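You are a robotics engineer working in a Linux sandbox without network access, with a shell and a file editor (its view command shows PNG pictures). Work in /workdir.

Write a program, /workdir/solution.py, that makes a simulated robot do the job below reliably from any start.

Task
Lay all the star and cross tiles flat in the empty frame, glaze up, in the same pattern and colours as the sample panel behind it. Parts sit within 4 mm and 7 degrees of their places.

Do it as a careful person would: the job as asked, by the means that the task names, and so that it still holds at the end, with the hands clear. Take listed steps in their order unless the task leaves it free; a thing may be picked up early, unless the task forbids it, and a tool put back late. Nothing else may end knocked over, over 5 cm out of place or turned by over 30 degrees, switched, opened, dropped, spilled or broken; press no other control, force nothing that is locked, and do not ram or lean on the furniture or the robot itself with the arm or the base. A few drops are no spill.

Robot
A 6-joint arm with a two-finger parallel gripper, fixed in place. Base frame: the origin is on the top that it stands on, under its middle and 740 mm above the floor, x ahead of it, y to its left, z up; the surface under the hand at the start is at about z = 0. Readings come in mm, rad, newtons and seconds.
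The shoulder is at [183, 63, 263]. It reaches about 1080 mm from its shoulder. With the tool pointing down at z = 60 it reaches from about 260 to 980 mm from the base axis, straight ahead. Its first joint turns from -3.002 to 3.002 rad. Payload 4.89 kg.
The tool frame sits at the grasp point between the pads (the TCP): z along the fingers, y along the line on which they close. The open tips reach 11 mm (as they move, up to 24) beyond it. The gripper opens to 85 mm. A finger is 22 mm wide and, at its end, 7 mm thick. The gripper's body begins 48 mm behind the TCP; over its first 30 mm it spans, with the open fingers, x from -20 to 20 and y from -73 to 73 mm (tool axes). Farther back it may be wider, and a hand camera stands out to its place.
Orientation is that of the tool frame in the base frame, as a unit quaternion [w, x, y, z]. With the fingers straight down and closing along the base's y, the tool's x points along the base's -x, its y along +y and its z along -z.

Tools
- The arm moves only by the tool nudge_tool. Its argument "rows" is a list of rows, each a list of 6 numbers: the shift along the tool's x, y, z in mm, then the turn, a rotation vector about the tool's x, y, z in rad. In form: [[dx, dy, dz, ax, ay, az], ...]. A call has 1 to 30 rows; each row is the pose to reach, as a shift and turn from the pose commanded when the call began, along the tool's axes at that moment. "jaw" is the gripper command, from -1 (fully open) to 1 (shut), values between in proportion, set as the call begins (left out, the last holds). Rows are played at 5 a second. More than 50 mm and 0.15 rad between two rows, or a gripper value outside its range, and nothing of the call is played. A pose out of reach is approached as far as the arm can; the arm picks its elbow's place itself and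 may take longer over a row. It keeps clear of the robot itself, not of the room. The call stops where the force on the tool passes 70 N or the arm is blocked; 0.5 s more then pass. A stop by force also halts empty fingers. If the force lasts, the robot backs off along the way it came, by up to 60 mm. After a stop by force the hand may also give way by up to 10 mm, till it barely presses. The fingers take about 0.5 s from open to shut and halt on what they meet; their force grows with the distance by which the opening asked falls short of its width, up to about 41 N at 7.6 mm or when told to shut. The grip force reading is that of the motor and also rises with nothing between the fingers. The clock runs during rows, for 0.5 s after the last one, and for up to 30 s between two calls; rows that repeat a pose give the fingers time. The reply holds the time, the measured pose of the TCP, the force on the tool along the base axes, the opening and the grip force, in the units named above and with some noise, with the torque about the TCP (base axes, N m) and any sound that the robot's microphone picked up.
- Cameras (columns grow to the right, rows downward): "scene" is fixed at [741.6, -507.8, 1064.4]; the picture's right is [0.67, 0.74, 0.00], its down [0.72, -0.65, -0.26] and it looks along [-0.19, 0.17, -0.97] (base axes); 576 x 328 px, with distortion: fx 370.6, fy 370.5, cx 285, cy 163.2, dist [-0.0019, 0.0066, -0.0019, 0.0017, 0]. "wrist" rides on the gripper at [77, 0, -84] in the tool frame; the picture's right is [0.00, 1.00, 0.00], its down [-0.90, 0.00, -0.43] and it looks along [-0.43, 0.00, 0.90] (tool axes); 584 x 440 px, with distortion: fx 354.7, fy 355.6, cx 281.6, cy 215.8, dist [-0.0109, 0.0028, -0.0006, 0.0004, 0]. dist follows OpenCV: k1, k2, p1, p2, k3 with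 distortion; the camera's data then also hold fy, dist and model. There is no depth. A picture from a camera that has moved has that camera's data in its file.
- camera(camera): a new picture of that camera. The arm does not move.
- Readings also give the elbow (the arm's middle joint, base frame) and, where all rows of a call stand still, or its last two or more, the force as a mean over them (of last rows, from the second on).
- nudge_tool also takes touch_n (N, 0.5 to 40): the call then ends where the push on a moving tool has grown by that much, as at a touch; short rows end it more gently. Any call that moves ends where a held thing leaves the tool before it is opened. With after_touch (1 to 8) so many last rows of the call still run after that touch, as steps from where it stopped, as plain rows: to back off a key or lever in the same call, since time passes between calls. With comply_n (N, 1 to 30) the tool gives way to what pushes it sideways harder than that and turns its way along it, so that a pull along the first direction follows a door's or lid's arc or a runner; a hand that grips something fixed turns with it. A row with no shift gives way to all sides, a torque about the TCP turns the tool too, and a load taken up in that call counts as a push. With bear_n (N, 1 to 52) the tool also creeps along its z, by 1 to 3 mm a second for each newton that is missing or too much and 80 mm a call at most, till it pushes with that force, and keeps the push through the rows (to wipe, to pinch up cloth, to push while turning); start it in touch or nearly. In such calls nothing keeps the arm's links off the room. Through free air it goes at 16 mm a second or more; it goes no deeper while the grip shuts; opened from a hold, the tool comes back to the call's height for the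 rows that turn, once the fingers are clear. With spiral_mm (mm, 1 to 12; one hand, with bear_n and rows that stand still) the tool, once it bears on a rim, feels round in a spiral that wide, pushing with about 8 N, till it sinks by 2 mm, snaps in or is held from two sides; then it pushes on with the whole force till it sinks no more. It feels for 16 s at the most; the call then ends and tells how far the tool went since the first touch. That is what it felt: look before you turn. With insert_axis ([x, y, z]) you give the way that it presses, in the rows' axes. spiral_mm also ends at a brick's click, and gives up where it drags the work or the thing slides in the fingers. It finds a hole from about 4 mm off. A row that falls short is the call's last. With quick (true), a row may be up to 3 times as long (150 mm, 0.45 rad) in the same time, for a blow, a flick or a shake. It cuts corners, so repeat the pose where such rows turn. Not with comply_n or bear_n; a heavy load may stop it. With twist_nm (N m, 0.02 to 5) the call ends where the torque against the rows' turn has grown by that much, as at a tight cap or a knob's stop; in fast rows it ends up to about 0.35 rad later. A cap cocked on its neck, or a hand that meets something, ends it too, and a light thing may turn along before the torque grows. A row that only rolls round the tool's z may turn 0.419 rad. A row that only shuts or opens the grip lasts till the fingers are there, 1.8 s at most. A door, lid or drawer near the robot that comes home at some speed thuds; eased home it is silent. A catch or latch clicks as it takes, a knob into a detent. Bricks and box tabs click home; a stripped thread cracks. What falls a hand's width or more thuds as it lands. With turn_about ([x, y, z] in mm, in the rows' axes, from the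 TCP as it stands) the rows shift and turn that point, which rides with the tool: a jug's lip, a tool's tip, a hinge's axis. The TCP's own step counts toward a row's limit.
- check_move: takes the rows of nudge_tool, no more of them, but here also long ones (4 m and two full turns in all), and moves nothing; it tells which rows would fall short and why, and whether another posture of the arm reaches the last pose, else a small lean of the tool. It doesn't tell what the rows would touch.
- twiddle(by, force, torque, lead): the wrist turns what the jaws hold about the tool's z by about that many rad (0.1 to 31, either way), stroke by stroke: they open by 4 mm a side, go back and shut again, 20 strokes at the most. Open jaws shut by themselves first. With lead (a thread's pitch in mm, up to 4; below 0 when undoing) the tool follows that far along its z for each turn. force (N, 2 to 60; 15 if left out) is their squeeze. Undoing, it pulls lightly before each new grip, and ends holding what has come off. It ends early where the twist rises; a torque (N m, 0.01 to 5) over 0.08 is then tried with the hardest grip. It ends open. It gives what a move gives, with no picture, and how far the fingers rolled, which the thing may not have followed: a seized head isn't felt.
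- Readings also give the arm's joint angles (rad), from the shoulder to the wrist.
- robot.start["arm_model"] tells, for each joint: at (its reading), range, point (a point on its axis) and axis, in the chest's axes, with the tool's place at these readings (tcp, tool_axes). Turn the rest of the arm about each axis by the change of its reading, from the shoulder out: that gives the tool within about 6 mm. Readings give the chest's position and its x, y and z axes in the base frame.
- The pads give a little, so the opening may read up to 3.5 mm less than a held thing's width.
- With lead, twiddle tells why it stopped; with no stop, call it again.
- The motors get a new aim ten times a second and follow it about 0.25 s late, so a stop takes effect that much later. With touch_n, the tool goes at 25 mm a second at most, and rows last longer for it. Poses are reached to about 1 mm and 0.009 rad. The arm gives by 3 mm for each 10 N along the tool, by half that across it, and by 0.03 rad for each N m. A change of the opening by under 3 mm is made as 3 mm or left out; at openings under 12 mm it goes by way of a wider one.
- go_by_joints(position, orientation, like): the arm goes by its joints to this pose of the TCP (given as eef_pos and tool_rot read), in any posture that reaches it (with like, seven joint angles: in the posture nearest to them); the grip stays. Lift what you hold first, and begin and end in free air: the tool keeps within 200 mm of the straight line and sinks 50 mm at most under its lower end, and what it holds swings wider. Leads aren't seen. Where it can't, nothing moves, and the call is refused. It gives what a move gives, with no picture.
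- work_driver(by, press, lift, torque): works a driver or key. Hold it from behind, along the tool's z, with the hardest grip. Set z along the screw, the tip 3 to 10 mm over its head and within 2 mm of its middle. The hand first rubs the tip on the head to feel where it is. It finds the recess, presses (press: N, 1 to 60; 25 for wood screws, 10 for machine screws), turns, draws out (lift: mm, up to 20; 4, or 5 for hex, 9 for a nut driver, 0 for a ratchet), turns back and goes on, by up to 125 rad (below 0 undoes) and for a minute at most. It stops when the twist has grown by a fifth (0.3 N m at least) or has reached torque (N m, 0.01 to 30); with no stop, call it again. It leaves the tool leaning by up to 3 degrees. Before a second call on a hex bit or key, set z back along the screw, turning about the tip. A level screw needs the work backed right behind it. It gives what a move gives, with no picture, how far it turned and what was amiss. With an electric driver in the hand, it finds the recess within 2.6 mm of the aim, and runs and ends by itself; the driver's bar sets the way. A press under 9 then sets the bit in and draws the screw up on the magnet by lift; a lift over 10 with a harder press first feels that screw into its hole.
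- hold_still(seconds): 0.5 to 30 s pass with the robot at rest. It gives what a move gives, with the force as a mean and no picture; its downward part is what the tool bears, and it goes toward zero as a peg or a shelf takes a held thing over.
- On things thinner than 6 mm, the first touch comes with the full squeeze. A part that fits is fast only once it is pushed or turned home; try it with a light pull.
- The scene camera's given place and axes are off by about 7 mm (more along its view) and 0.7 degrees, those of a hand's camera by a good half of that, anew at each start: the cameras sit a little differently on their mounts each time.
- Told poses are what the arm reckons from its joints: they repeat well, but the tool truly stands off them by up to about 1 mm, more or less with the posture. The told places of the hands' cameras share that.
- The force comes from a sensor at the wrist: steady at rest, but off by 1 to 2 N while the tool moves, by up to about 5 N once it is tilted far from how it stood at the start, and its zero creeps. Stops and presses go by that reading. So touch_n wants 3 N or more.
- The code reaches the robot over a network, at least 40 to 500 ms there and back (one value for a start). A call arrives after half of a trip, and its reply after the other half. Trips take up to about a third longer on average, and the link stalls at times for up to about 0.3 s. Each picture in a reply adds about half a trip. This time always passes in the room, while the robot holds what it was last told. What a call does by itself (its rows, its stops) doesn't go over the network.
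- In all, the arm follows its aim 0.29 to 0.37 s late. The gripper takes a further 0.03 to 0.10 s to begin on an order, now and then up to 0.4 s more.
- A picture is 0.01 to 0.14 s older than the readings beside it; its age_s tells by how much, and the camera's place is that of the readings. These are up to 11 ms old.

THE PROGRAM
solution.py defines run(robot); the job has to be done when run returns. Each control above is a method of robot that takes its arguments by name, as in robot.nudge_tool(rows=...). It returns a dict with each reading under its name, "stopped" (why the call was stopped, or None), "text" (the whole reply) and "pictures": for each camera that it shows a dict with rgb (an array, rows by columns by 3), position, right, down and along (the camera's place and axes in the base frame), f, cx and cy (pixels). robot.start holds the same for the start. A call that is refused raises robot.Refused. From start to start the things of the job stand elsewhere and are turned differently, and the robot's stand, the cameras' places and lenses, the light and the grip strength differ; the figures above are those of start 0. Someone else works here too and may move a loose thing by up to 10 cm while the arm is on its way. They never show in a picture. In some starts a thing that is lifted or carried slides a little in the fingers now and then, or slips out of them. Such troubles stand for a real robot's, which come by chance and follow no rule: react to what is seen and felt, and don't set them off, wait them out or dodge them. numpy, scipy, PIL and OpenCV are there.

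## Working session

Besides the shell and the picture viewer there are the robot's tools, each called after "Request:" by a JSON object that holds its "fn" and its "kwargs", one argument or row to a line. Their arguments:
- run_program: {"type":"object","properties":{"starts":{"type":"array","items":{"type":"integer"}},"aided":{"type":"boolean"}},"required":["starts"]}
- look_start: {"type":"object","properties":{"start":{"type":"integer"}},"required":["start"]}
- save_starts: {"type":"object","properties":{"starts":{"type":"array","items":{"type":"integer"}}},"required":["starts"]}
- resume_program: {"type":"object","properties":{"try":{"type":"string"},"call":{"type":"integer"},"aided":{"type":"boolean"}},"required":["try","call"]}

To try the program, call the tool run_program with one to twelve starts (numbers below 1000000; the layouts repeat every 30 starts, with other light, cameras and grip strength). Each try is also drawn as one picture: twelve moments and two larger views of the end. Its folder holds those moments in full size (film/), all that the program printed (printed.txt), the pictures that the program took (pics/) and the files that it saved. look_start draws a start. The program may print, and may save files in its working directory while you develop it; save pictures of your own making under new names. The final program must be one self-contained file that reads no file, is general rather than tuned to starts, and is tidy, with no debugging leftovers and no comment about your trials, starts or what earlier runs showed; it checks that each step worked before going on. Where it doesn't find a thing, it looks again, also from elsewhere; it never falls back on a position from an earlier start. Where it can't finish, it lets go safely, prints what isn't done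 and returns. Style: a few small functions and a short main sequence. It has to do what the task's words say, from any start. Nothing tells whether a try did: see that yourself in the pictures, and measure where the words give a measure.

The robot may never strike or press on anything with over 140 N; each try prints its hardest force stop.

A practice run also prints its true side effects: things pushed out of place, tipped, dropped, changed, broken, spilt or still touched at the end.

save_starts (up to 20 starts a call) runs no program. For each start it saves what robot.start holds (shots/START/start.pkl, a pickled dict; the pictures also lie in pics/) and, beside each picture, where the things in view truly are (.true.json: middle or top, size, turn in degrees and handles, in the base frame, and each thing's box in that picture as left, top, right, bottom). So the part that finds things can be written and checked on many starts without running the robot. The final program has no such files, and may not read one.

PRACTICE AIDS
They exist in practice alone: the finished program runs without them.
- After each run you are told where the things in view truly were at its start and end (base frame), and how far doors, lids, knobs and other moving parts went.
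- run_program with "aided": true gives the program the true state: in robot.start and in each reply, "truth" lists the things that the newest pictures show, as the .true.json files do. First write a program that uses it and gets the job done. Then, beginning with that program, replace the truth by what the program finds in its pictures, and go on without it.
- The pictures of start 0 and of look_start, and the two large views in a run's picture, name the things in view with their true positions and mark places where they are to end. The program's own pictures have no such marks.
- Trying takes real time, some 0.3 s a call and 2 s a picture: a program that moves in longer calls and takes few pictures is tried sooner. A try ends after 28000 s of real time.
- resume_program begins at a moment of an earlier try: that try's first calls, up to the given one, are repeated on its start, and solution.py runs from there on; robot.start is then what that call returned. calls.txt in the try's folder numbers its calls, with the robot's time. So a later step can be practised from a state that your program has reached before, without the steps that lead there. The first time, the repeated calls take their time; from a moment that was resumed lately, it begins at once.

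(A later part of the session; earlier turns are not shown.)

View /workdir/runs/031_start94/film.png

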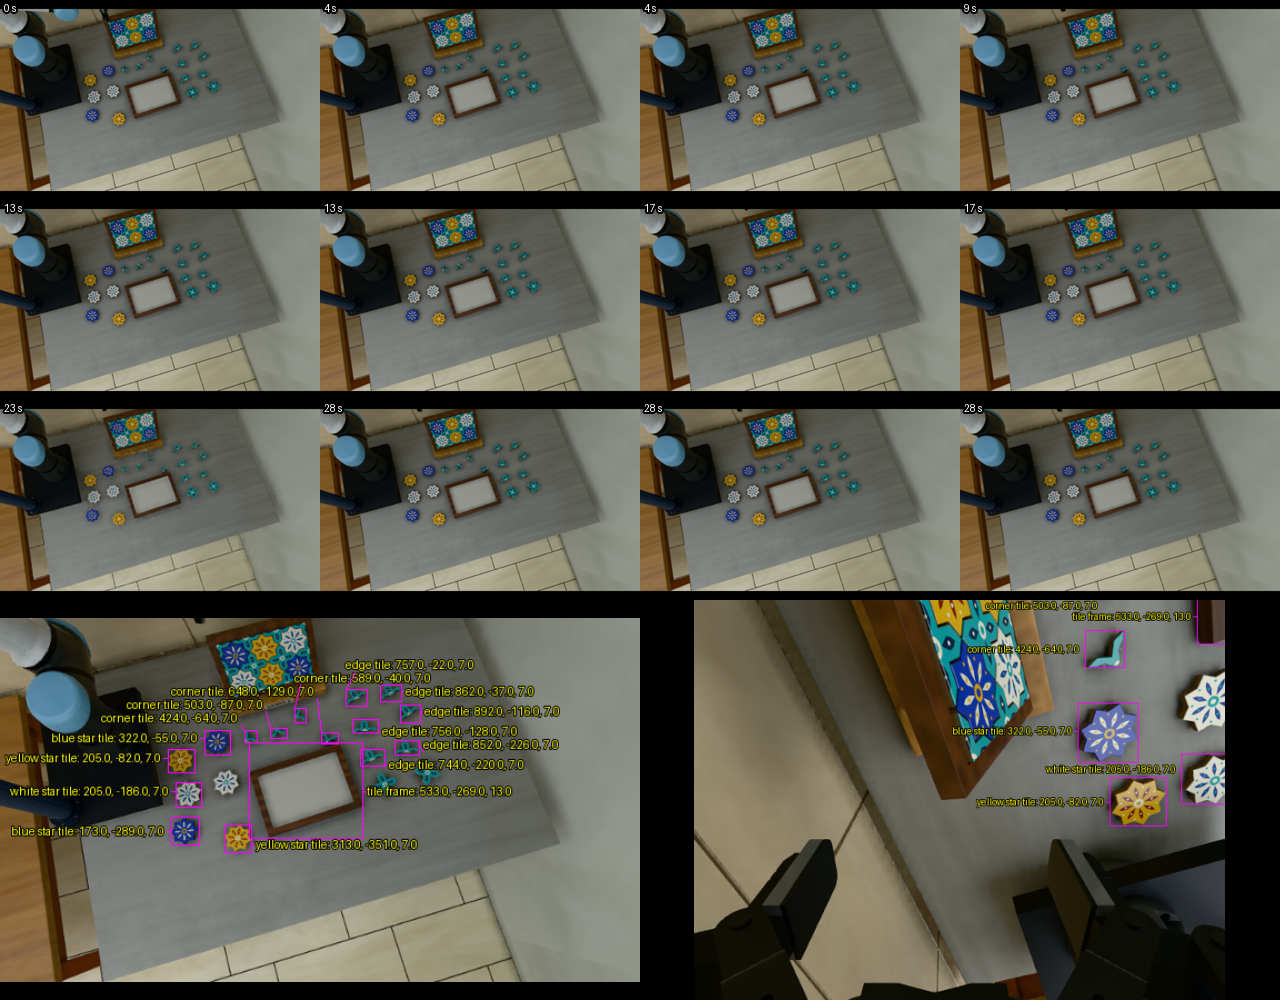

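```bash
cd /workdir && cat src/p1_things.py src/p2_vision.py | head -c 29000
```

```text
"""Lay star and cross tiles into a frame, copying the sample panel behind it.

Lengths are in mm, angles in rad, poses are 4x4 matrices in the base frame.
A tile's origin is the middle of its painted rosette, on the glaze.  The frame's
origin is on the table under its middle, with y pointing at the sample.
"""
from collections import Counter, namedtuple
from copy import copy, deepcopy
from functools import lru_cache
from itertools import islice, product, takewhile

import cv2
import numpy as np
from numpy.linalg import inv, norm
from scipy import fft
from scipy.ndimage import gaussian_filter1d
from scipy.optimize import minimize
from scipy.spatial.transform import Rotation

DEG = np.pi / 180


# ---------------------------------------------------------------- geometry

def pose(position=(0, 0, 0), turn=(0, 0, 0)):
    T = np.eye(4)
    T[:3, :3] = Rotation.from_rotvec(turn).as_matrix()
    T[:3, 3] = position
    return T


def level(x=0.0, y=0.0, z=0.0, yaw=0.0):
    return pose((x, y, z), (0, 0, yaw))


def raised(T, dz):
    return level(z=dz) @ T


def apply(T, points):
    return np.asarray(points, float) @ T[:3, :3].T + T[:3, 3]


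def heading(T):
    return np.arctan2(T[1, 0], T[0, 0])


def slope(T):
    return np.arccos(min(1.0, abs(T[2, 2])))


def difference(A, B):
    """Shift and turn that lead from A to B, in the axes of A."""
    D = inv(A) @ B
    return np.r_[D[:3, 3], Rotation.from_matrix(D[:3, :3]).as_rotvec()]


def beneath(T):
    return level(*T[:2, 3], 0, heading(T))


def spread(A, B):
    return norm(A[:2, 3] - B[:2, 3])


def turned(points, angle):
    c, s = np.cos(angle), np.sin(angle)
    return np.asarray(points, float) @ np.array([[c, s], [-s, c]])


def circle(count):
    return np.vstack([turned([[1, 0]], 2 * np.pi * k / count) for k in range(count)])


def rectangle(half_x, half_y):
    return np.array([[-1, -1], [1, -1], [1, 1], [-1, 1]]) * [half_x, half_y]


def lifted(polygon, z=0.0):
    return np.c_[polygon, np.full(len(polygon), z)]


def distance_outside(polygon, points):
    """Signed distance of points in the plane from a polygon."""
    contour = np.float32(polygon)
    return np.array([-cv2.pointPolygonTest(contour, (float(p[0]), float(p[1])), True) for p in points])


# ---------------------------------------------------------------- the things of the job

PITCH, THICK = 80.0, 14.0                # pattern pitch, tile thickness
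TIP, SHOULDER, WAIST = 38.6, 27.9, 10.7  # a cross's arm: length, straight part, half width
FLOOR, RIM = 16.0, 25.0                  # heights of the frame's bed and rim
LAID = FLOOR + THICK
TOLERANCE = (4.0, 7 * DEG)
INSIDE, OUTSIDE = rectangle(120.4, 80.4), rectangle(138.5, 98.5)
FOOT = rectangle(152, 94) + [0, 22]      # the foot of the sample's stand, round the point under the sample
FOOT_TOP = 28.0

STARS = ("blue", "white", "yellow")
CROSSES = ("corner", "edge", "cross")
STAR = circle(16) * np.tile([[TIP], [29.5]], (8, 1))
ARM = [[SHOULDER, -WAIST], [TIP, 0], [SHOULDER, WAIST], [WAIST, WAIST]]
CROSS = np.vstack([turned(ARM, k * np.pi / 2) for k in range(4)])
OUTLINE = {"cross": CROSS,
           "edge": np.vstack([[[1 - TIP, 1], [TIP - 1, 1]], CROSS[2:9]]),
           "corner": np.vstack([[[1, 1], [TIP - 1, 1]], CROSS[2:5], [[1, TIP - 1]]]),
           **{kind: STAR for kind in STARS}}
SYMMETRY = {"cross": 4, "edge": 1, "corner": 1, **{kind: 8 for kind in STARS}}
SIDES = {"cross": [45], "edge": [-90, 45, 135], "corner": [-90, 180, 45],    # those that it can stand on
         **{kind: [22.5] for kind in STARS}}
BEVEL = 0.8                              # the painted face stands this far above the outline
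STAR_PETAL = [[7.8, 0], [18.0, -3.2], [22.85, -2.4], [28.1, 0], [22.85, 2.4], [18.0, 3.2]]
CROSS_PETAL = [[8.7, 0], [18.3, -4.4], [23.0, -3.2], [27.8, 0], [23.0, 3.2], [18.3, 4.4]]

# Colours as multiples of the table's grey.
GREY, CREAM = (1.0, 1.0, 1.0), (1.65, 1.62, 1.5)
CLAY, LIT_CLAY = (0.55, 0.39, 0.14), (1.3, 1.0, 0.7)
WOOD, BED, TEAL = (0.65, 0.32, 0.14), (1.35, 1.35, 1.3), (0.15, 1.15, 1.2)
GLAZE = {"blue": (0.15, 0.3, 1.25), "white": CREAM, "yellow": (1.6, 1.2, 0.12),
         **{kind: TEAL for kind in CROSSES}}
PETAL = {"blue": CREAM, "white": (0.15, 0.4, 1.05), "yellow": (0.9, 0.2, 0.1),
         **{kind: (0.05, 0.3, 0.55) for kind in CROSSES}}
# Mixes of red, green and blue that fall off sharply across a thing's outline.
WOODEN = (1.0, -0.3, -0.7)
CONTRAST = {"blue": (-0.5, -0.5, 1.0), "white": (0.0, 0.4, 0.6), "yellow": (0.6, 0.4, -0.7),
            **{kind: (-1.0, 0.5, 0.5) for kind in CROSSES}}

Tile = namedtuple("Tile", "kind pose")
Edges = namedtuple("Edges", "points normals mixes")

STAR_PLACES = [level(x * PITCH, y * PITCH) for y in (-0.5, 0.5) for x in (-1, 0, 1)]
CROSS_PLACES = [Tile(kind, level(x * PITCH, y * PITCH, 0, quarter * np.pi / 2)) for kind, x, y, quarter in [
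    ("corner", -1.5, -1, 0), ("corner", 1.5, -1, 1), ("corner", 1.5, 1, 2), ("corner", -1.5, 1, 3),
    ("edge", -0.5, -1, 0), ("edge", 0.5, -1, 0), ("edge", 1.5, 0, 1),
    ("edge", 0.5, 1, 2), ("edge", -0.5, 1, 2), ("edge", -1.5, 0, 3),
    ("cross", -0.5, 0, 0), ("cross", 0.5, 0, 0)]]


def petals(kind):
    count, petal = (8, STAR_PETAL) if kind in STARS else (4, CROSS_PETAL)
    return [turned(petal, 2 * np.pi * k / count) for k in range(count)]


def outline_of(tile):
    return apply(tile.pose, lifted(OUTLINE[tile.kind]))


def middle_of(tile):
    return outline_of(tile).mean(0)


def body_of(tile):
    return np.vstack([outline_of(tile), outline_of(tile) - THICK * tile.pose[:3, 2]])


def faces_of(tile, upper=0.0, lower=THICK):
    """The faces of the slice of a tile between two depths under its glaze."""
    a, b = (outline_of(tile) - depth * tile.pose[:3, 2] for depth in (upper, lower))
    return [a, b, *np.stack([a, np.roll(a, 1, 0), np.roll(b, 1, 0), b], 1)]


def fallen(tile):
    """Whether a tile stands on a side or lies on its face."""
    return tile.pose[2, 2] < 0.5


def footprint(tile):
    """What a tile covers from above, and its height."""
    body = body_of(tile)
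    cover = cv2.convexHull(np.float32(body[:, :2]))[:, 0] if fallen(tile) else outline_of(tile)[:, :2]
    return cover, body[:, 2].max()


def resting(kind, tip=0, side=0):
    """A tile on the ground over the origin, tipped by so many degrees toward one of its sides."""
    turn = pose(turn=(0, tip * DEG, 0)) @ level(yaw=-side * DEG)
    body = body_of(Tile(kind, turn))
    return Tile(kind, level(*-body.mean(0)[:2], -body[:, 2].min()) @ turn)


def gap_between(a, b):
    """The narrowest gap between two outlines; below zero where they overlap."""
    return min(distance_outside(a[:, :2], b).min(), distance_outside(b[:, :2], a).min())


def polygon_edges(polygon, mix, step=2.5, margin=2.0, z=0.0):
    """Points along a polygon's sides with their outward normals."""
    points, normals = [], []
    for a, b in zip(polygon, np.roll(polygon, -1, 0)):
        length = norm(b - a)
        along = (b - a) / length
        for s in np.linspace(margin, length - margin, max(1, round(length / step) - 1)):
            points.append([*(a + s * along), z])
            normals.append([along[1], -along[0], 0])
    return Edges(np.array(points), np.array(normals), np.tile(mix, (len(points), 1)))


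def joined(parts):
    return Edges(*(np.vstack(field) for field in zip(*parts)))


def chosen(edges, which):
    return Edges(*(field[which] for field in edges))


@lru_cache(None)
def tile_edges(kind):
    outline = polygon_edges(OUTLINE[kind], CONTRAST[kind])
    if kind in STARS:
        mix = np.sign(sum(PETAL[kind]) - sum(GLAZE[kind])) * np.array([0.3, 0.4, 0.0])
        return joined([outline] + [polygon_edges(p, mix, 3.0, 2.5, BEVEL) for p in petals(kind)])
    radius = norm(outline.points, axis=1)
    on_cream = (radius < 8.5) | ((abs(radius - 18.3) < 2.5) & (abs(outline.points[:, :2]).min(1) < 2))
    return chosen(outline, ~on_cream)


def posed_edges(tile):
    edges = tile_edges(tile.kind)
    return Edges(apply(tile.pose, edges.points), edges.normals @ tile.pose[:3, :3].T, edges.mixes)


def frame_edges(eye, laid=()):
    """The rim's edges that stand out against what lies beyond them, seen from eye.

    Inner edges next to laid tiles are left out.  All is in the frame's axes.
    """
    outer, inner = (polygon_edges(polygon, WOODEN, 4, 5, RIM) for polygon in (OUTSIDE, INSIDE[::-1]))
    for tile in laid:
        inner = chosen(inner, norm(inner.points - middle_of(tile), axis=1) > 48)
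    edges = joined([outer, inner])
    return chosen(edges, ((eye - edges.points) * edges.normals).sum(1) < 0)


def drawing(layers, half, scale, yaw=0.0):
    """A plan of (polygon, colour) layers, half mm to each side, at scale mm a pixel."""
    size, fine = 2 * int(half / scale) + 1, 4
    canvas = np.zeros((size * fine, size * fine, 3), np.float32)
    for polygon, colour in layers:
        corners = turned(polygon, yaw) * fine / scale + (size * fine - 1) / 2
        cv2.fillPoly(canvas, [np.int32(np.round(corners * 16))], colour, shift=4)
    return cv2.resize(canvas, (size, size), interpolation=cv2.INTER_AREA)


def stencil(outline, layers, ground, border, scale, yaw):
    """How a thing looks from above, and the mask of it and a border round it."""
    half = norm(outline, axis=1).max() + border + scale
    cover = drawing([(outline, GREY)], half, scale, yaw)
    look = cover * drawing(layers, half, scale, yaw) + (1 - cover) * np.float32(ground)
    width = 2 * round(border / scale) + 1
    mask = cv2.dilate(np.uint8(cover[..., 0] > 0.5), cv2.getStructuringElement(cv2.MORPH_ELLIPSE, (width, width)))
    return look, np.float32(mask)


@lru_cache(None)
def tile_stencil(kind, scale, yaw):
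    layers = [(rectangle(50, 50), GLAZE[kind]), (7 * circle(16), CREAM), (3.2 * circle(16), GLAZE[kind])]
    layers += [(p, PETAL[kind]) for p in petals(kind)]
    return stencil(OUTLINE[kind], layers, (0.75, 0.7, 0.6), 4, scale, yaw)


@lru_cache(None)
def frame_stencil(scale, yaw, empty):
    look, mask = stencil(OUTSIDE, [(2 * OUTSIDE, WOOD), (INSIDE, BED)], GREY, 15, scale, yaw)
    inside = drawing([(INSIDE, GREY)], len(mask) // 2 * scale, scale, yaw)[..., 0] > 0.5
    return look, mask if empty else mask * ~inside


@lru_cache(None)
def panel_stencil(scale, yaw):
    layers = [(outline_of(place)[:, :2], TEAL) for place in CROSS_PLACES]
    return stencil(INSIDE, layers, GREY, 15, scale, yaw)


# ---------------------------------------------------------------- seeing

def told_pose(picture):
    axes = np.c_[picture["right"], picture["down"], picture["along"]]
    return pose(picture["position"], Rotation.from_matrix(axes).as_rotvec())


class View:
    """A picture with its camera; mount is the camera's offset from its told pose."""

    def __init__(self, picture, mount=np.eye(4), hand=()):
        self.picture, self.told, self.mount = picture, told_pose(picture), mount
        rgb = np.float32(picture["rgb"])
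        self.clear = np.zeros(rgb.shape[:2], np.uint8)
        self.clear[3:-3, 3:-3] = 1
        for part in hand:
            self.hide(part)
        self.rgb = rgb / self.grey(rgb[self.clear > 0][::7])

    @staticmethod
    def grey(colours):
        """The prevailing neutral colour, which is the table's."""
        colours = colours[colours.min(1) > 0.7 * colours.max(1)]
        if len(colours) < 50:
            return np.float32([110, 110, 110])
        return np.maximum(np.median(colours, 0), 10)

    @property
    def eye(self):
        return (self.told @ self.mount)[:3, 3]

    def project(self, points):
        p = self.picture
        local = apply(inv(self.told @ self.mount), points)
        x, y = (np.clip(local[..., k] / np.maximum(local[..., 2], 1.0), -3, 3) for k in (0, 1))
        k1, k2, p1, p2, k3 = p.get("dist", np.zeros(5))
        r = np.minimum(x * x + y * y, 2.0)
        radial = 1 + r * (k1 + r * (k2 + r * k3))
        u = x * radial + 2 * p1 * x * y + p2 * (r + 2 * x * x)
        v = y * radial + p1 * (r + 2 * y * y) + 2 * p2 * x * y
        return np.stack([p["cx"] + p["f"] * u, p["cy"] + p.get("fy", p["f"]) * v], -1)

    def hide(self, corners):
        """Leave out what a convex body covers."""
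        cv2.fillConvexPoly(self.clear, cv2.convexHull(np.int32(np.round(self.project(corners)))), 0)

    def erase(self, faces, where=True):
        """Paints over faces that are accounted for."""
        covered = np.zeros_like(self.clear)
        for face in faces:
            corners = [np.int32(np.round(self.project(face)))]
            cv2.polylines(cv2.fillPoly(covered, corners, 1), corners, True, 1, 3)
        self.rgb[(covered > 0) & where] = GREY

    def sample(self, pixels):
        """Colours at an array of pixel places, and whether they can be seen."""
        pixels = np.float32(pixels)
        return (cv2.remap(self.rgb, pixels, None, cv2.INTER_LINEAR),
                cv2.remap(self.clear, pixels, None, cv2.INTER_NEAREST) > 0)

    def shows(self, points):
        return self.sample(self.project(points)[None])[1][0]

    def plan(self, plane, half, scale):
        """The picture as seen square-on to a plane, half mm to each side of its origin."""
        steps = np.arange(-2 * int(half / scale) - 1, 2 * int(half / scale) + 1) * scale / 2 + scale / 4
        x, y = np.meshgrid(steps, steps)
        colours, seen = self.sample(self.project(apply(plane, np.dstack([x, y, 0 * x]))))
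        colours[~seen] = GREY
        return cv2.resize(colours, None, fx=0.5, fy=0.5, interpolation=cv2.INTER_AREA), seen[::2, ::2]


def matches(plan, stencils, mixes, scale, least):
    """Yields (score, pose in the plan) where a stencil correlates with a plan, best first.

    The stencils go by yaw; both sides are compared in the given mixes of red, green and blue.
    """
    size = (fft.next_fast_len(len(plan) + len(stencils[0][0]) // 2, True),) * 2

    def tints(colours):
        return np.maximum(colours @ np.float32(mixes).T, 0).transpose(2, 0, 1)

    def slide(spectrum, kernel):
        full = fft.irfft2(spectrum * fft.rfft2(kernel[..., ::-1, ::-1], size), size)
        window = slice(kernel.shape[-1] // 2, kernel.shape[-1] // 2 + len(plan))
        return full[..., window, window]

    image = tints(plan)
    sums = fft.rfft2(np.concatenate([image, (image ** 2).sum(0, keepdims=True)]), size)
    scores = []
    for look, mask in stencils.values():
        look = tints(look)
        look = (look - look[:, mask > 0].mean(1)[:, None, None]) * mask
        energy, local = (look ** 2).sum(), slide(sums, mask)
        variance = local[-1] - (local[:-1] ** 2).sum(0) / mask.sum()
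        scores.append(slide(sums[:-1], look).sum(0) / np.sqrt(energy * np.maximum(variance, 0.08 * energy)))
    best, yaws = np.max(scores, 0), np.array(list(stencils))[np.argmax(scores, 0)]
    rows, columns = np.nonzero((best > least) & (best == cv2.dilate(best, np.ones((11, 11)))))
    for row, column in sorted(zip(rows, columns), key=lambda at: -best[at]):
        x, y = (np.array([column, row]) - len(plan) // 2) * scale
        yield best[row, column], level(x, y, 0, yaws[row, column])


def trace(view, edges, T, reach):
    """Looks up to reach mm across a model's edges for the picture's own.

    Returns the model's edges that were found, their pixels and directions, and how many are in view.
    """
    at = view.project(apply(T, edges.points))
    along = view.project(apply(T, edges.points + np.cross([0, 0, 1], edges.normals))) - at
    outward = view.project(apply(T, edges.points + edges.normals)) - at
    across = along[:, ::-1] * [1, -1] / np.maximum(norm(along, axis=1, keepdims=True), 1e-9)
    across *= np.sign((across * outward).sum(1, keepdims=True))
    width = np.clip(reach * np.median(norm(along, axis=1)), 2.5, 40)
    offsets = np.arange(-width, width + 0.1, 0.25)
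    colours, seen = view.sample(at[:, None] + offsets[:, None] * across[:, None])
    fall = -4 * gaussian_filter1d((colours * edges.mixes[:, None]).sum(2), 3, axis=1, order=1, mode="nearest")
    crest = (fall > np.roll(fall, 1, 1)) & (fall >= np.roll(fall, -1, 1)) & seen
    peak = (fall * crest * (1 - 0.4 * abs(offsets) / width))[:, 1:-1].argmax(1) + 1
    before, top, after = (fall[np.arange(len(at)), peak + k] for k in (-1, 0, 1))
    seen = seen[:, len(offsets) // 2 - 8:len(offsets) // 2 + 8].all(1)
    found = seen & crest[np.arange(len(at)), peak] & (top > 0.03)
    offset = offsets[peak] + 0.125 * (before - after) / np.minimum(before - 2 * top + after, -1e-9)
    pixels = at + offset[:, None] * across
    return chosen(edges, found), pixels[found], across[found], seen.sum()


def misses(view, traced, T, swell=0.0):
    """Pixels by which a model at pose T lies off the edges that were traced."""
    edges, pixels, across, _ = traced
    return ((view.project(apply(T, edges.points + swell * edges.normals)) - pixels) * across).sum(1)


def robust_solve(residuals, sigmas, spread_px, start):
    """Least squares that shrugs off outliers, with a pull of 1 / sigma on each unknown."""
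    x = start.copy()
    steps = np.diag(1e-3 * sigmas)
    for _ in range(4):
        r = residuals(x)
        J = np.array([(residuals(x + step) - r) / 1e-3 for step in steps]).T
        weighted = J.T / (1 + (r / spread_px) ** 2) / spread_px ** 2
        x = x - sigmas * np.linalg.solve(weighted @ J + np.eye(len(x)), weighted @ r + x / sigmas)
    return x


# How far a thing may be from where it was expected: shifts, turns, and swell of its outline by blur.
STEADY = np.array([1, 1, 1e-3, 1e-5, 1e-5, 0.001, 0.006])
FLAT = np.array([10, 10, 1e-3, 1e-5, 1e-5, 0.2, 0.06])
FREE = np.array([15, 15, 15, 0.2, 0.2, 0.2, 0.06])


def fit(views, edges_for, T, sigmas, reaches):
    """Moves a model onto its edges in the views.  Returns the pose and the share of edges that agree."""
    x = np.zeros(7)
    for reach in reaches:
        traces = [trace(view, edges_for(view), T @ pose(x[:3], x[3:6]), reach) for view in views]

        def residuals(x):
            moved = T @ pose(x[:3], x[3:6])
            return np.concatenate([misses(v, t, moved, x[6]) for v, t in zip(views, traces)])

        x = robust_solve(residuals, sigmas, 0.5 * reach, x)
    slack = max(0.8, 0.55 * views[0].picture["f"] / norm(views[0].eye - T[:3, 3]))
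    agreement = 1 / (1 + (residuals(x) / slack) ** 4)
    return T @ pose(x[:3], x[3:6]), agreement.sum() / max(sum(t[3] for t in traces), 15)


def fit_tile(views, tile, sigmas, reaches=(5, 3, 2, 1, 1)):
    T, quality = fit(views, lambda view: tile_edges(tile.kind), tile.pose, sigmas, reaches)
    return Tile(tile.kind, T), quality


def fit_frame(view, frame, laid, sigmas, reaches):
    """Fits the frame by its rim or, where little of that shows, by the tiles in it too (given in its axes)."""
    edges = frame_edges(apply(inv(frame), view.eye), laid)
    if view.shows(apply(frame, edges.points)).sum() < 50:
        edges = joined([edges] + [posed_edges(tile) for tile in laid])
    return fit([view], lambda _: edges, frame, sigmas, reaches)


def spot_frame(view, centre=(0, 0), half=1000, empty=True):
    """(score, pose) of what looks most like the frame."""
    plan, _ = view.plan(level(*centre[:2], RIM), half, 6)
    stencils = {yaw: frame_stencil(6, yaw, empty) for yaw in np.arange(0, 180, 5) * DEG}
    score, offset = next(matches(plan, stencils, [WOODEN, (0.15, 0.15, 0.15)], 6, 0.2), (0.0, np.eye(4)))
    return score, level(*centre[:2]) @ offset


def spot_tiles(view, centre, half, height, kinds, least):
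    """Rough poses of the tiles whose glaze lies at about this height, down to a least score."""
    plane, scale = level(*centre[:2], height), 2
    plan, _ = view.plan(plane, half, scale)
    for kind in kinds:
        stencils = {yaw: tile_stencil(kind, scale, yaw) for yaw in np.arange(0, 360 / SYMMETRY[kind], 9) * DEG}
        mix = CONTRAST["blue" if kind == "white" else kind]
        yield from (Tile(kind, plane @ T) for _, T in islice(matches(plan, stencils, [mix], scale, least), 10))


def calibrate(views, frame):
    """The camera's offset on its mount and the frame's pose, from views of the empty frame."""
    sigmas, x = np.r_[[10.0] * 3, [0.03] * 3, 30, 30, 0.2, 0.3], np.zeros(10)

    def arrange(x):
        for view in views:
            view.mount = pose(x[:3], x[3:6])
        return frame @ level(x[6], x[7], 0, x[8])

    def residuals(x):
        T = arrange(x)
        return np.concatenate([misses(v, t, T, x[9]) for v, t in zip(views, traces)])

    for reach in (14, 10, 6, 3, 1, 1):
        T = arrange(x)
        traces = [trace(view, frame_edges(apply(inv(T), view.eye)), T, reach) for view in views]
        x = robust_solve(residuals, sigmas, 0.5 * reach, x)
    quality = (abs(residuals(x)) < 0.8).sum() / max(sum(t[3] for t in traces), 100)
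    return pose(x[:3], x[3:6]), arrange(x), quality


def glaze_of(view, T):
    """Which colour the star at pose T has."""
    spots = np.vstack([turned([[17, 0], [21, 0]], (k + 0.5) * np.pi / 4) for k in range(8)])
    colours, seen = view.sample(view.project(apply(T, lifted(spots)))[None])
    if seen.sum() < 6:
        return None
    red, _, blue = np.median(colours[seen], 0)
    return "blue" if blue > 1.3 * red else "yellow" if red > 1.4 * blue else "white"


def in_full_view(view, tile, share=0.95):
    edges = tile_edges(tile.kind)
    return view.shows(apply(tile.pose, edges.points + 5 * edges.normals)).mean() >= share


def hues(colours):
    """Colours without their brightness."""
    return colours / np.maximum(colours.sum(-1, keepdims=True), 0.2)


def browns(colours):
    """Where colours are those of wood, and where those of bare clay."""
    red, green, blue = np.moveaxis(colours, -1, 0)
    yellowness = (green - blue) / np.maximum(red - blue, 0.01)
    wooden = yellowness < np.where(red > 0.9, 0.42, 0.54)
    return wooden & (blue < 0.9 * red), ~wooden & (yellowness < 0.8) & (blue < 0.7 * red)


def portrait(tile, eye, plane, half, scale):
    """The hues of a tile on a grey ground, as a plan of a level plane shows them from eye."""
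    faces = [(face, GLAZE[tile.kind]) for face in faces_of(tile, 0, 2)] + [(face, CLAY) for face in faces_of(tile, 2)]
    if apply(inv(tile.pose), eye)[2] > 0:
        faces.reverse()
    elif tile.pose[2, 2] < -0.5:
        faces.append((faces_of(tile)[1], LIT_CLAY))
    layers = [(rectangle(2 * half, 2 * half), GREY)]
    for face, colour in faces:
        shadow = eye + (face - eye) * (plane[2, 3] - eye[2]) / (face[:, 2:] - eye[2])
        layers.append((shadow[:, :2] - plane[:2, 3], colour))
    return hues(drawing(layers, half, scale))


def likeness(view, tile):
    """How well a tile's portrait correlates with a view."""
    plane = level(*body_of(tile).mean(0))
    seen, drawn = hues(view.plan(plane, 48, 1.5)[0]), portrait(tile, view.eye, plane, 48, 1.5)
    return cv2.matchTemplate(seen, drawn, cv2.TM_CCOEFF_NORMED)[0, 0]


def spot_fallen(view, centre, half, kinds):
    """For each patch of bare clay round a point, the fallen tile that looks most like it."""
    ground, square = level(*centre[:2], 20), np.ones((3, 3))
    clay = np.uint8(browns(view.plan(ground, half, 2)[0])[1])
    _, _, patches, middles = cv2.connectedComponentsWithStats(cv2.dilate(cv2.erode(clay, square), square, iterations=2))
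    rests = [resting(kind, *way) for kind in kinds for way in [(180, 0)] + [(90, side) for side in SIDES[kind]]]
    for k in [k for k in np.argsort(-patches[:, cv2.CC_STAT_AREA]) if 60 < patches[k, cv2.CC_STAT_AREA] < 2000][:4]:
        plane = ground @ level(*2 * (middles[k] - len(clay) // 2))
        plan, options = hues(view.plan(plane, 74, 2)[0]), []
        for rest, yaw in product(rests, np.arange(0, 360, 15) * DEG):
            tile = Tile(rest.kind, level(*plane[:2, 3], 5, yaw) @ rest.pose)
            scores = cv2.matchTemplate(plan, portrait(tile, view.eye, plane, 48, 2), cv2.TM_CCOEFF_NORMED)
            _, score, _, at = cv2.minMaxLoc(scores)
            options.append((score, Tile(tile.kind, level(*2 * (np.array(at) - len(scores) // 2)) @ tile.pose)))
        yield max(options, key=lambda option: option[0])[1]


def fit_fallen(views, tile, ground=None):
    """Moves a fallen tile, freely or along a ground, till it looks most like the views.  Returns it and a score."""
    ways = np.eye(6)
    if ground is not None:
        tile, ways = Tile(tile.kind, raised(tile.pose, ground - body_of(tile)[:, 2].min())), ways[[0, 1, 5]]
    centre, x = level(*body_of(tile).mean(0)), np.zeros(len(ways))

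    def moved(x):
        return Tile(tile.kind, centre @ pose(x @ ways[:, :3], x @ ways[:, 3:] / 25) @ inv(centre) @ tile.pose)

    def misfit(x):
        return 0.002 * norm(x @ ways[:, 3:5]) - np.mean([likeness(view, moved(x)) for view in views])

    for step in (8, 3):
        options = {"initial_simplex": x + step * np.eye(len(x) + 1, len(x)), "maxfev": 25 * len(x)}
        x = minimize(misfit, x, method="Nelder-Mead", options=options).x
    return moved(x), -misfit(x) - 0.05 * (ground is None)


def spot_panel(view, guess):
    """The sample panel's pose, found near a guess, or None."""
    plan, _ = view.plan(guess, 260, 3)
    stencils = {yaw: panel_stencil(3, yaw) for yaw in np.arange(-9, 10, 3) * DEG}
    edges = joined([posed_edges(place) for place in CROSS_PLACES])
    for _, offset in matches(plan, stencils, [CONTRAST["cross"]], 3, 0.3):
        panel, quality = fit([view], lambda _: edges, guess @ offset, 3 * FREE, (9, 7, 5, 3, 2, 1, 1))
        if quality > 0.6:
            return panel
    return None
```

```bash
cd /workdir && cat src/dev_tail.py; cat my/replay.py; ls my; ls shots | wc -l; cat runs/031_start94/pics/000_scene.json
```

```text
# ======== development only
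import pickle as _pk, time as _tm, traceback as _tb, builtins as _bi
np.set_printoptions(suppress=True, precision=1, linewidth=200)
_S = {"n": 0, "t": 0, "arm": None, "bench": None}
def _d(t):
    if t is None: return "None"
    if fallen(t): return f"{t.kind}@@{body_of(t).mean(0)} low{body_of(t)[:,2].min():.1f} tip{np.arccos(np.clip(t.pose[2,2],-1,1))/DEG:.0f} down{np.arctan2(-t.pose[2,1],-t.pose[2,0])/DEG:.0f} n{np.arctan2(t.pose[1,2],t.pose[0,2])/DEG:.0f}"
    return f"{t.kind}@{t.pose[:3,3]} y{heading(t.pose)/DEG:.1f} s{slope(t.pose)/DEG:.1f}"
def _log(*a):
    with open("log.txt", "a") as f: print(f"[{_S['n']} {_S['t']:.0f}s]", *a, file=f)
class _Rec:
    def __init__(s, r): s.r, s.start, s.Refused, s.calls = r, r.start, r.Refused, []
    def __getattr__(s, name):
        def f(**k):
            out = getattr(s.r, name)(**k); _S["n"] += 1; _S["t"] = out.get("time_s", _S["t"])
            s.calls.append((name, k, {a: b for a, b in out.items() if a != "truth"}))
            if out.get("stopped"): _log("STOP", out["stopped"][:110], out["eef_pos"], out["ft_force"], out["opening"])
            for line in out["text"].split("\n"):
                if any(w in line for w in ("sound", "leant", "out of reach", "fell short", "fall short", "heard", "thud")): _log("TEXT", line[:200])
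            return out
        return f
def _wrap(name, show):
    g = globals(); f = g[name]
    def w(*a, **k):
        r = f(*a, **k)
        try: show(r, *a, **k)
        except Exception: _tb.print_exc()
        return r
    g[name] = w
def _state(b, only=None):
    out = []
    for k in range(len(b.pattern)):
        c = sorted(b.tiles, key=lambda t: b.offset(t, k)[0])[:1]
        if c and b.offset(c[0], k)[0] < 15: d, a = b.offset(c[0], k); out += [f"{k}:{d:.1f}/{a/DEG:.1f}" + ("" if lies_flat(c[0]) else "!")] * int(only in (None, k) or d > 2)
    return " ".join(out)
_wrap("calibrate", lambda r, *a: _log("calib", difference(np.eye(4), r[0]) * [1, 1, 1, 1e3, 1e3, 1e3], r[1][:3, 3], round(heading(r[1]) / DEG, 2), round(r[2], 2), len(a[0])))
_wrap("read_sample", lambda r, arm, b: _log("sample", difference(b.frame, arm.panels[0]) * [1, 1, 1, 57.3, 57.3, 57.3], [p.kind for p in b.pattern[12:]]))
_wrap("survey", lambda r, arm, b: _log("survey", len(b.tiles), dict(b.missing())))
_look_for = look_for
def look_for(arm, b, p, but=Counter()):
    was = dict(b.missing() - but); _look_for(arm, b, p, but)
    if was: _log("LOOK_FOR", p, was, "->", dict(b.missing()), [_d(t) for t in b.spare_tiles() if norm((t.pose[:3, 3] - p)[:2]) < 150])
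_keep = keep_frame
def keep_frame(arm, b, v):
    n = _S["n"]; r = _keep(arm, b, v)
    if _S["n"] > n: _log("FRAME REFOUND", r, b.frame[:3, 3], round(heading(b.frame) / DEG, 2))
    return r
_wrap("hints", lambda r, arm, b: r and _log("HINTS", r))
_wrap("look_closely", lambda r, arm, b, t, p: (r is not None and lies_flat(r) and spread(r.pose, t.pose) < 3) or (r is None and not b.missing() and b.in_frame(t.pose[:3, 3])) or _log("CLOSE", _d(t), "->", _d(r)))
_wrap("grasp", lambda r, arm, plans, n: _log("  grasp", "FAILED" if r is None else f"cost {r.cost:.1f} w {r.width} got {arm.opening} tilt {slope(r.tool)/DEG:.0f} direct {r.direct}", arm.tool[:3, 3]))
_wrap("feel_held", lambda r, arm, v, h: _log("  held", "NONE" if r is None else difference(h.pose, r.pose) * [1, 1, 1, 57.3, 57.3, 57.3], arm.opening))
_wrap("lay", lambda r, arm, b, h, i: r is None or _log("  LAY FAILED", i, arm.opening))
_wrap("set_aside", lambda r, arm, b, *a: _log("  set aside", _d(b.tiles[-1])))
_wrap("fit_fallen", lambda r, v, t, g: _log("    fit", g, _d(r[0]), round(float(r[1]), 2)))
_wrap("measure_fallen", lambda r, arm, b, t: _log("FALLEN", _d(t), "->", _d(r)))
_wrap("can_topple", lambda r, b, t: _log("  CAN TOPPLE", r))
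_wrap("way_out", lambda r, arm, b, t: _log("  WAY OUT", r))
_wrap("take_neighbour", lambda r, arm, b, t: _log("  NEIGHBOUR of", _d(t), _d(b.tiles[-1])))
_wrap("slide", lambda r, arm, b, t, p, n: _log("  SLID", _d(t)))
_wrap("move_tile", lambda r, arm, b, t, i, n: _log(_d(t), "->", i, "OPEN" if i not in b.done() else "ok", _state(b, i)))
_wrap("inspect", lambda r, arm, b: _log("inspect", len(b.done()), _state(b)))
def _strip(x):
    if isinstance(x, dict): return {k: None if k == "rgb" else _strip(v) for k, v in x.items() if k != "truth"}
    if isinstance(x, (list, tuple)): return [_strip(v) for v in x]
    return x
_run = run
def run(robot):
    rec = _Rec(robot); t0 = _tm.time()
    try: _run(rec)
    finally:
        _log("real", round(_tm.time() - t0), "cpu", round(_tm.process_time()))
        if type(robot).__name__ != "Fake": _pk.dump(_strip((robot.start, rec.calls)), open("rec.pkl", "wb"))
"""Replays a recorded run offline."""
import pickle,sys,types,glob,cv2,numpy as np
class Refused(Exception): pass
class End(BaseException): pass
def record(d):
    start,calls=pickle.load(open(d+'/rec.pkl','rb'))
    files=sorted(glob.glob(d+'/pics/*.png'),key=lambda f:(int(f.split('/')[-1].split('_')[0]),f))
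    rd=lambda f:cv2.imread(f)[:,:,::-1].copy()
    for f in files[:2]: start['pictures'][f.split('_')[-1][:-4]]['rgb']=rd(f)
    it=iter(files[2:])
    for name,k,out in calls:
        for p in (out.get('pictures') or {}).values():
            f=next(it,None)
            if f: p['rgb']=rd(f); p['file']=f
    def arr(p):
        for k in ('position','right','down','along','dist'): p[k]=np.array(p[k],float)
    for p in start['pictures'].values(): arr(p)
    for c in calls:
        for p in (c[2].get('pictures') or {}).values(): arr(p)
    return start,calls
class Fake:
    Refused=Refused
    def __init__(s,d,upto=None):
        s.start,s.calls=record(d); s.i=0; s.upto=upto or len(s.calls)
    def __getattr__(s,name):
        def f(**k):
            if s.i>=s.upto or s.calls[s.i][0]!=name: raise End(s.i)
            s.i+=1; return s.calls[s.i-1][2]
        return f
def load(src):
    m=types.ModuleType('sol'); exec(compile(open(src).read(),src,'exec'),m.__dict__); return m
def state(d,upto,src=None,quiet=True):
    """(module, locals) at the moment the program asks for call upto+1"""
    m=load(src or d+'/solution.py')
    if quiet: m._log=lambda *a:None
    fake=Fake(d,upto)
    try: m.run(fake)
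    except End as e:
        tb=e.__traceback__; L={'calls':fake.calls,'at':e.args[0]}
        while tb:
            L.update(tb.tb_frame.f_locals); tb=tb.tb_next
        return m,L
    return m,None
def view_at(m,arm,calls,c):
    p=calls[c-1][2]['pictures']['wrist']; tool=m.told_pose(p)@m.inv(arm.camera)
    op=[k[2]['opening'] for k in calls[:c] if 'opening' in k[2]][-1]
    return m.View(p,arm.mount,[m.apply(tool,b) for b in m.hand_bodies(op)])
def draw(v,pts=(),z=1.5,gamma=.75):
    im=cv2.resize(v.picture['rgb'][:,:,::-1],None,fx=z,fy=z,interpolation=cv2.INTER_CUBIC); im=np.uint8(255*(im/255.)**gamma)
    for P,col in pts:
        for px in (v.project(P) if P.shape[1]==3 else P): cv2.circle(im,tuple(np.int32(np.clip((px*z+(z-1)/2),-1e4,1e4)*16)),18,col,-1,shift=4)
    cs,_=cv2.findContours(cv2.resize(v.clear,None,fx=z,fy=z,interpolation=cv2.INTER_NEAREST),cv2.RETR_LIST,cv2.CHAIN_APPROX_NONE); cv2.drawContours(im,cs,-1,(255,0,255),1)
    return im
ba.py
ba2.py
ba3.py
cur.py
ed.py
exp_body.py
explib.py
lay.py
layouts.pkl
lint.py
m1.png
m2.png
m3.png
mkresume.py
o.png
o0.txt
o1.txt
o157.png
o160.png
o4.txt
odd.sh
pics.py
replay.py
s9.pkl
scenes0.png
scenes12.png
scenes18.png
scenes6.png
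solution_v2dev.py
t1.py
t10.py
t11.py
t12.py
t13.py
t14.py
t15.py
t16.py
t17.py
t18.py
t19.py
t2.py
t20.py
t21.py
t22.py
t23.py
t24.py
t25.py
t26.py
t27.py
t28.py
t29.py
t3.py
t30.py
t31.py
t32.py
t33.py
t34.py
t35.py
t36.py
t37.py
t38.py
t39.py
t4.py
t40.py
t41.py
t42.py
t43.py
t44.py
t45.py
t46.py
t47.py
t48.py
t49.py
t5.py
t6.py
t7.py
t8.py
t9.py
u.py
x.npy
20
{"position": [502.0, -517.6, 1043.1], "right": [0.96, -0.2799, 0.0], "down": [-0.2741, -0.9402, -0.202], "along": [0.0565, 0.1939, -0.9794], "f": 330.6, "cx": 285.0, "cy": 163.2, "fy": 330.6, "dist": [-0.0019, 0.0066, -0.0019, 0.0017, 0], "model": "radial", "age_s": 0.08}
```

```bash
cd /workdir && cat src/p3_arm.py
```

```text
# ---------------------------------------------------------------- the arm

SHOULDER_AXIS = np.array([60.0, 0.0, 263.0])
UPPER_ARM, FOREARM, WRIST_OFFSET, WRIST_LINK, HAND = 425.0, 392.0, 134.0, 100.0, 242.0
SPAN, SWING_LIMIT, ROLL_LIMIT = (154.0, 800.0), 2.1, 2.88    # shoulder to wrist; first and last joint
OWN_BODY = [((-125, -245, 60), (152, 115, 102)), ((-10, -70, 0), (130, 70, 330))]    # plate and column
POST, POST_BERTH = (-57.0, -188.0), 65.0    # the post on the plate, and how far the robot keeps from it
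OPEN, CRUISE = 85.0, 70.0    # the widest opening; the least height of the TCP when it travels


class Stuck(Exception):
    """The job can't go on."""


def hand_pose(yaw, tilt=0.0):
    """Fingers down, camera looking along yaw; a positive tilt turns the fingers toward the camera's side."""
    return level(yaw=yaw) @ pose(turn=(0, np.pi + tilt, 0))


def tip_reach(opening):
    """How far the fingertips stand beyond the TCP."""
    return np.interp(opening, [21, 34, 43, 55, 68, 77, 85], [24.1, 23.2, 22.1, 19.7, 16.7, 13.9, 11.0])


def finger_points(opening):
    """Points on the lower ends of the fingers, in the tool's axes."""
    profile = [(out, up) for up in range(0, 21, 4) for out in (0, np.interp(up, [0, 10, 20], [7.5, 10, 15]))]
    return np.array([[x, side * (opening / 2 + out), tip_reach(opening) - up]
                     for side in (-1, 1) for x in (-11, -4, 4, 11) for out, up in profile])


def hand_bodies(opening):
    """Convex bodies that cover the hand in the wrist picture, in the tool's axes."""
    y, z = opening / 2, tip_reach(opening)
    pad = [(10, y, z - 0.5), (10, y + 9, z - 0.5), (11, y, z - 40), (14, y + 17, z - 20)]
    links = [(15, y + 2, z - 32), (17, y + 20, z - 22), (20, 0, -58), (20, y / 2 + 55, -45)]
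    return [[(front * x, side * y, z) for x, y, z in body for front in (-1, 1)]
            for body in (pad, links) for side in (-1, 1)]


def wrist_axes(positions, fingers):
    """For tool positions and finger directions: the wrist, the shoulder's axis and the wrist link's."""
    wrist = positions - HAND * fingers
    x, y = (wrist - SHOULDER_AXIS)[:, :2].T
    swing = np.arctan2(y, x) - np.arcsin(np.minimum(WRIST_OFFSET / np.hypot(x, y), 1))
    side = np.c_[-np.sin(swing), np.cos(swing), 0 * swing]
    link = np.cross(fingers, side)
    return wrist, side, link / norm(link, axis=1, keepdims=True)


def roll_of(tools):
    """The last joint's angle at these tool poses."""
    link = wrist_axes(tools[:, :3, 3], tools[:, :3, 2])[2]
    return np.arctan2((link * tools[:, :3, 1]).sum(1), -(link * tools[:, :3, 0]).sum(1))


def arm_balls(tools):
    """Balls that cover arm and hand at these tool poses, and how far the joints are from their ends."""
    wrist, side, link = wrist_axes(tools[:, :3, 3], tools[:, :3, 2])
    ahead, up = np.cross(side, [0, 0, 1]), np.array([0, 0, 1])
    far_end = wrist - WRIST_LINK * link - WRIST_OFFSET * side
    out, high = ((far_end - SHOULDER_AXIS) * ahead).sum(1), far_end[:, 2] - SHOULDER_AXIS[2]
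    span = np.hypot(out, high)
    lean = np.arctan2(out, high) - np.arccos(np.clip(
        (UPPER_ARM ** 2 + span ** 2 - FOREARM ** 2) / (2 * UPPER_ARM * span), -1, 1))
    elbow = SHOULDER_AXIS + UPPER_ARM * (np.sin(lean)[:, None] * ahead + np.cos(lean)[:, None] * up)

    def on_tool(*point):
        return tools[:, :3, :3] @ point + tools[:, :3, 3]

    rods = [((SHOULDER_AXIS + elbow) / 2 + 138 * side, elbow + 138 * side, 55, 5),
            (elbow + 20 * side, elbow + 147 * side, 58, 3), (elbow + 7 * side, far_end + 7 * side, 42, 10),
            (far_end - 13 * side, far_end + 134 * side, 44, 5), (wrist - 110 * link, wrist + 10 * link, 44, 4),
            (on_tool(0, 0, -HAND - 20), on_tool(0, 0, -95), 43, 5), (on_tool(50, 0, -100), on_tool(80, 0, -95), 26, 2),
            (on_tool(0, -50, -55), on_tool(0, 50, -55), 25, 4), (on_tool(0, -40, -10), on_tool(0, 40, -10), 16, 4)]
    centres = np.stack([a + s * (b - a) for a, b, _, n in rods for s in np.linspace(0, 1, n)], 1)
    radii = np.array([radius for _, _, radius, n in rods for _ in range(n)])
    sideways, swing = abs((tools[:, :3, 2] * side).sum(1)), abs(np.arctan2(ahead[:, 1], ahead[:, 0]))
    spare = np.min([span - SPAN[0], SPAN[1] - span, out - 60, 300 * (SWING_LIMIT - swing),
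                    300 * (ROLL_LIMIT - abs(roll_of(tools))), 300 * (0.76 - sideways)], 0)
    return centres, radii, spare


def box_gap(points, low, high):
    beyond = np.maximum(np.subtract(low, points), points - np.array(high))
    return norm(np.maximum(beyond, 0), axis=-1) + np.minimum(beyond.max(-1), 0)


def clearance(tools, panels):
    """The room that the arm has at each tool pose; below zero where it has none or can't reach.

    The sample leans on a stand, and the table ends at a wall behind that.  The last balls are the gripper's,
    which may come near the table; what the fingers meet down there is left to finger_gap.
    """
    tools = np.asarray(tools)
    centres, radii, spare = arm_balls(tools)
    gaps = [box_gap(centres, *box) - radii for box in OWN_BODY]
    gaps.append(norm(centres[..., :2] - POST, axis=-1) - POST_BERTH - radii)
    gaps.append(centres[:, :-8, 2] - radii[:-8] - 15)
    for panel in panels:
        on_table = apply(inv(beneath(panel)), centres)
        gaps += [box_gap(apply(inv(panel), centres), (-140, -100, -30), (140, 100, 0)) - radii,
                 box_gap(on_table[:, :-4], (*FOOT[0], 0), (*FOOT[2], FOOT_TOP)) - radii[:-4],
                 box_gap(on_table, (-140, 20, 0), (140, 115, 160)) - radii,
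                 190 - on_table[..., 1] - radii]
    return np.minimum(np.hstack(gaps).min(1), np.where(spare > 0, 15 + spare, spare))


def path(start, goal, step, turn=0.13):
    """Evenly spaced tool poses along a straight line, rolling the way the last joint allows."""
    ends = np.array([start, goal])
    rolls = roll_of(ends)

    def at(s):
        def blend(pair):
            return np.outer(1 - s, pair[0]) + np.outer(s, pair[1])

        position, z, roll = blend(ends[:, :3, 3]), blend(ends[:, :3, 2]), blend(rolls)
        z /= norm(z, axis=1, keepdims=True)
        link = wrist_axes(position, z)[2]
        x = -np.cos(roll) * link - np.sin(roll) * np.cross(z, link)
        tools = np.tile(np.eye(4), (len(s), 1, 1))
        tools[:, :3] = np.stack([x, np.cross(z, x), z, position], 2)
        return tools

    fine = np.linspace(0, 1, 41)
    tools = at(fine)
    turns = Rotation.from_matrix(tools[:, :3, :3])
    effort = np.maximum(norm(np.diff(tools[:, :3, 3], axis=0), axis=1) / step,
                        (turns[:-1].inv() * turns[1:]).magnitude() / turn)
    effort = np.r_[0, np.cumsum(effort + 1e-9)]
    return list(at(np.interp(np.linspace(0, effort[-1], int(effort[-1]) + 2)[1:], effort, fine)))


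class Arm:
    """Moves the hand and takes its pictures."""

    def __init__(self, robot):
        self.robot, self.mount, self.panels, self.hub, self.asked = robot, np.eye(4), [], None, OPEN
        self.read(robot.start)
        self.camera = inv(self.tool) @ told_pose(robot.start["pictures"]["wrist"])

    def read(self, reply):
        self.tool = pose(reply["eef_pos"], Rotation.from_quat(np.roll(reply["tool_rot"], -1)).as_rotvec())
        self.opening, self.stopped = reply["opening"], reply["stopped"]

    def holds(self):
        return self.opening > self.asked + 4

    def look(self):
        picture = self.robot.camera(camera="wrist")["pictures"]["wrist"]
        self.tool = told_pose(picture) @ inv(self.camera)
        return View(picture, self.mount, [apply(self.tool, body) for body in hand_bodies(self.opening)])

    def rows(self, tools):
        return [difference(self.tool, tool).tolist() for tool in tools]

    def follow(self, tools, opening=None, **options):
        """Plays tool poses; False where the robot stopped on the way."""
        if opening is not None:
            options["jaw"], self.asked = float(np.clip(1 - 2 * opening / OPEN, -1, 1)), min(opening, OPEN)
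        while tools:
            tools = path(self.tool, tools[0], 46, 0.143) + tools[1:]
            self.read(self.robot.nudge_tool(rows=self.rows(tools[:23]), **options))
            if self.stopped:
                self.read(self.robot.hold_still(seconds=0.5))
                return False
            tools = tools[23:]
        return True

    def route(self, goal, height):
        """The shortest clear way to a pose that crosses the table with the TCP at this height or above.

        Where the arm's reach doesn't allow going straight up so far, the way climbs on a slope.
        """
        ways = []
        for z in (height, height + 50, 260, CRUISE):
            a, b = (raised(T, max(0, z - T[2, 3])) for T in (self.tool, goal))
            ways.append([a, b, goal])
            for T in (a, b) if self.hub is not None else ():
                middle = level(*self.hub[:2], max(height, min(a[2, 3], b[2, 3]))) @ hand_pose(heading(T) + np.pi)
                ways.append([a, middle, b, goal])
        wanted = min(25, *clearance([self.tool, goal], self.panels)) - 3
        best = 5, None
        for way in ways:
            legs = [(a, b) for a, b in zip([self.tool] + way, way) if norm(difference(a, b)) > 1e-6]
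            tools = [T for leg in legs for T in path(*leg, 42)] or [goal]
            room = clearance(tools, self.panels).min()
            if room >= wanted:
                return tools
            best = max(best, (room, tools), key=lambda option: option[0])
        return best[1]

    def travel(self, goal, height=CRUISE):
        """Goes to a pose through free air, opening the hand if it is empty; True once it is there."""
        tools = self.route(goal, height)
        if tools is None or not self.follow(tools, None if self.holds() else OPEN):
            return False
        return norm(difference(self.tool, goal)[:3]) < 10

    def can_reach(self, *tools):
        return "would fall short" not in self.robot.check_move(rows=self.rows(tools))["text"]

    def settle(self, goal, within, **options):
        """Works off what a move has left over; False where the robot stopped or falls short."""
        for _ in range(4):
            off = difference(self.tool, goal)
            if norm(off[:2]) < within and abs(off[2]) < within and norm(off[3:]) < within / 50:
                break
            if not self.follow(path(self.tool, goal, 20), **options):
                return False
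        return norm(difference(self.tool, goal)[:3]) < 2.5

    def lower(self, goal, within):
        """Goes down to a pose, the last part slowly; False where it touched something first."""
        near = raised(goal, np.clip(self.tool[2, 3] - goal[2, 3], 0, 20))
        return (self.follow(path(self.tool, near, 5) + path(near, goal, 2), touch_n=4)
                and self.settle(goal, within, touch_n=4))

    def sink(self):
        """Goes straight down till what it holds rests on something."""
        self.follow(path(self.tool, raised(self.tool, 20 - self.tool[2, 3]), 3), touch_n=4)

    def grip(self, width=0.0):
        """Grips with the full force, but lets the fingers, which lengthen as they close, go little further."""
        self.follow([self.tool] * 3, width - 14 if width > 26 else 0)

    def rise(self, dz, opening=None):
        """Goes straight up, after the fingers have moved if an opening is given."""
        wait, off = [] if opening is None else [self.tool] * 4, raised(self.tool, 6)
        return self.follow(wait + [off] + path(off, raised(self.tool, dz), 20), opening)

    def aim(self, point, distance, direction=(0, 0, -1), yaws=np.arange(0, 360, 30) * DEG):
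        """Brings a point into the upper middle of the wrist picture and returns that view, or None."""
        lens = self.camera @ self.mount
        ray = lens[:3, :3] @ [0, -0.1, 1]
        tools = np.array([hand_pose(yaw, tilt * DEG) for yaw in yaws for tilt in (-35, -20, -5, 10, 20, 35, 50)])
        tools[:, :3, 3] = point - tools[:, :3, :3] @ (lens[:3, 3] + distance * ray)
        room = clearance(tools, self.panels)
        askew = np.arccos(np.clip(tools[:, :3, :3] @ ray @ direction / norm(ray) / norm(direction), -1, 1))
        cost = askew / 0.25 + abs(roll_of(tools) - roll_of(self.tool[None])) + np.maximum(50 - room, 0) / 10
        usable = (room > 20) & (tools[:, 2, 3] > 85)
        for k in [k for k in np.argsort(cost) if usable[k]][:9:3]:
            if self.travel(tools[k], 85):
                return self.look()
        return None
```

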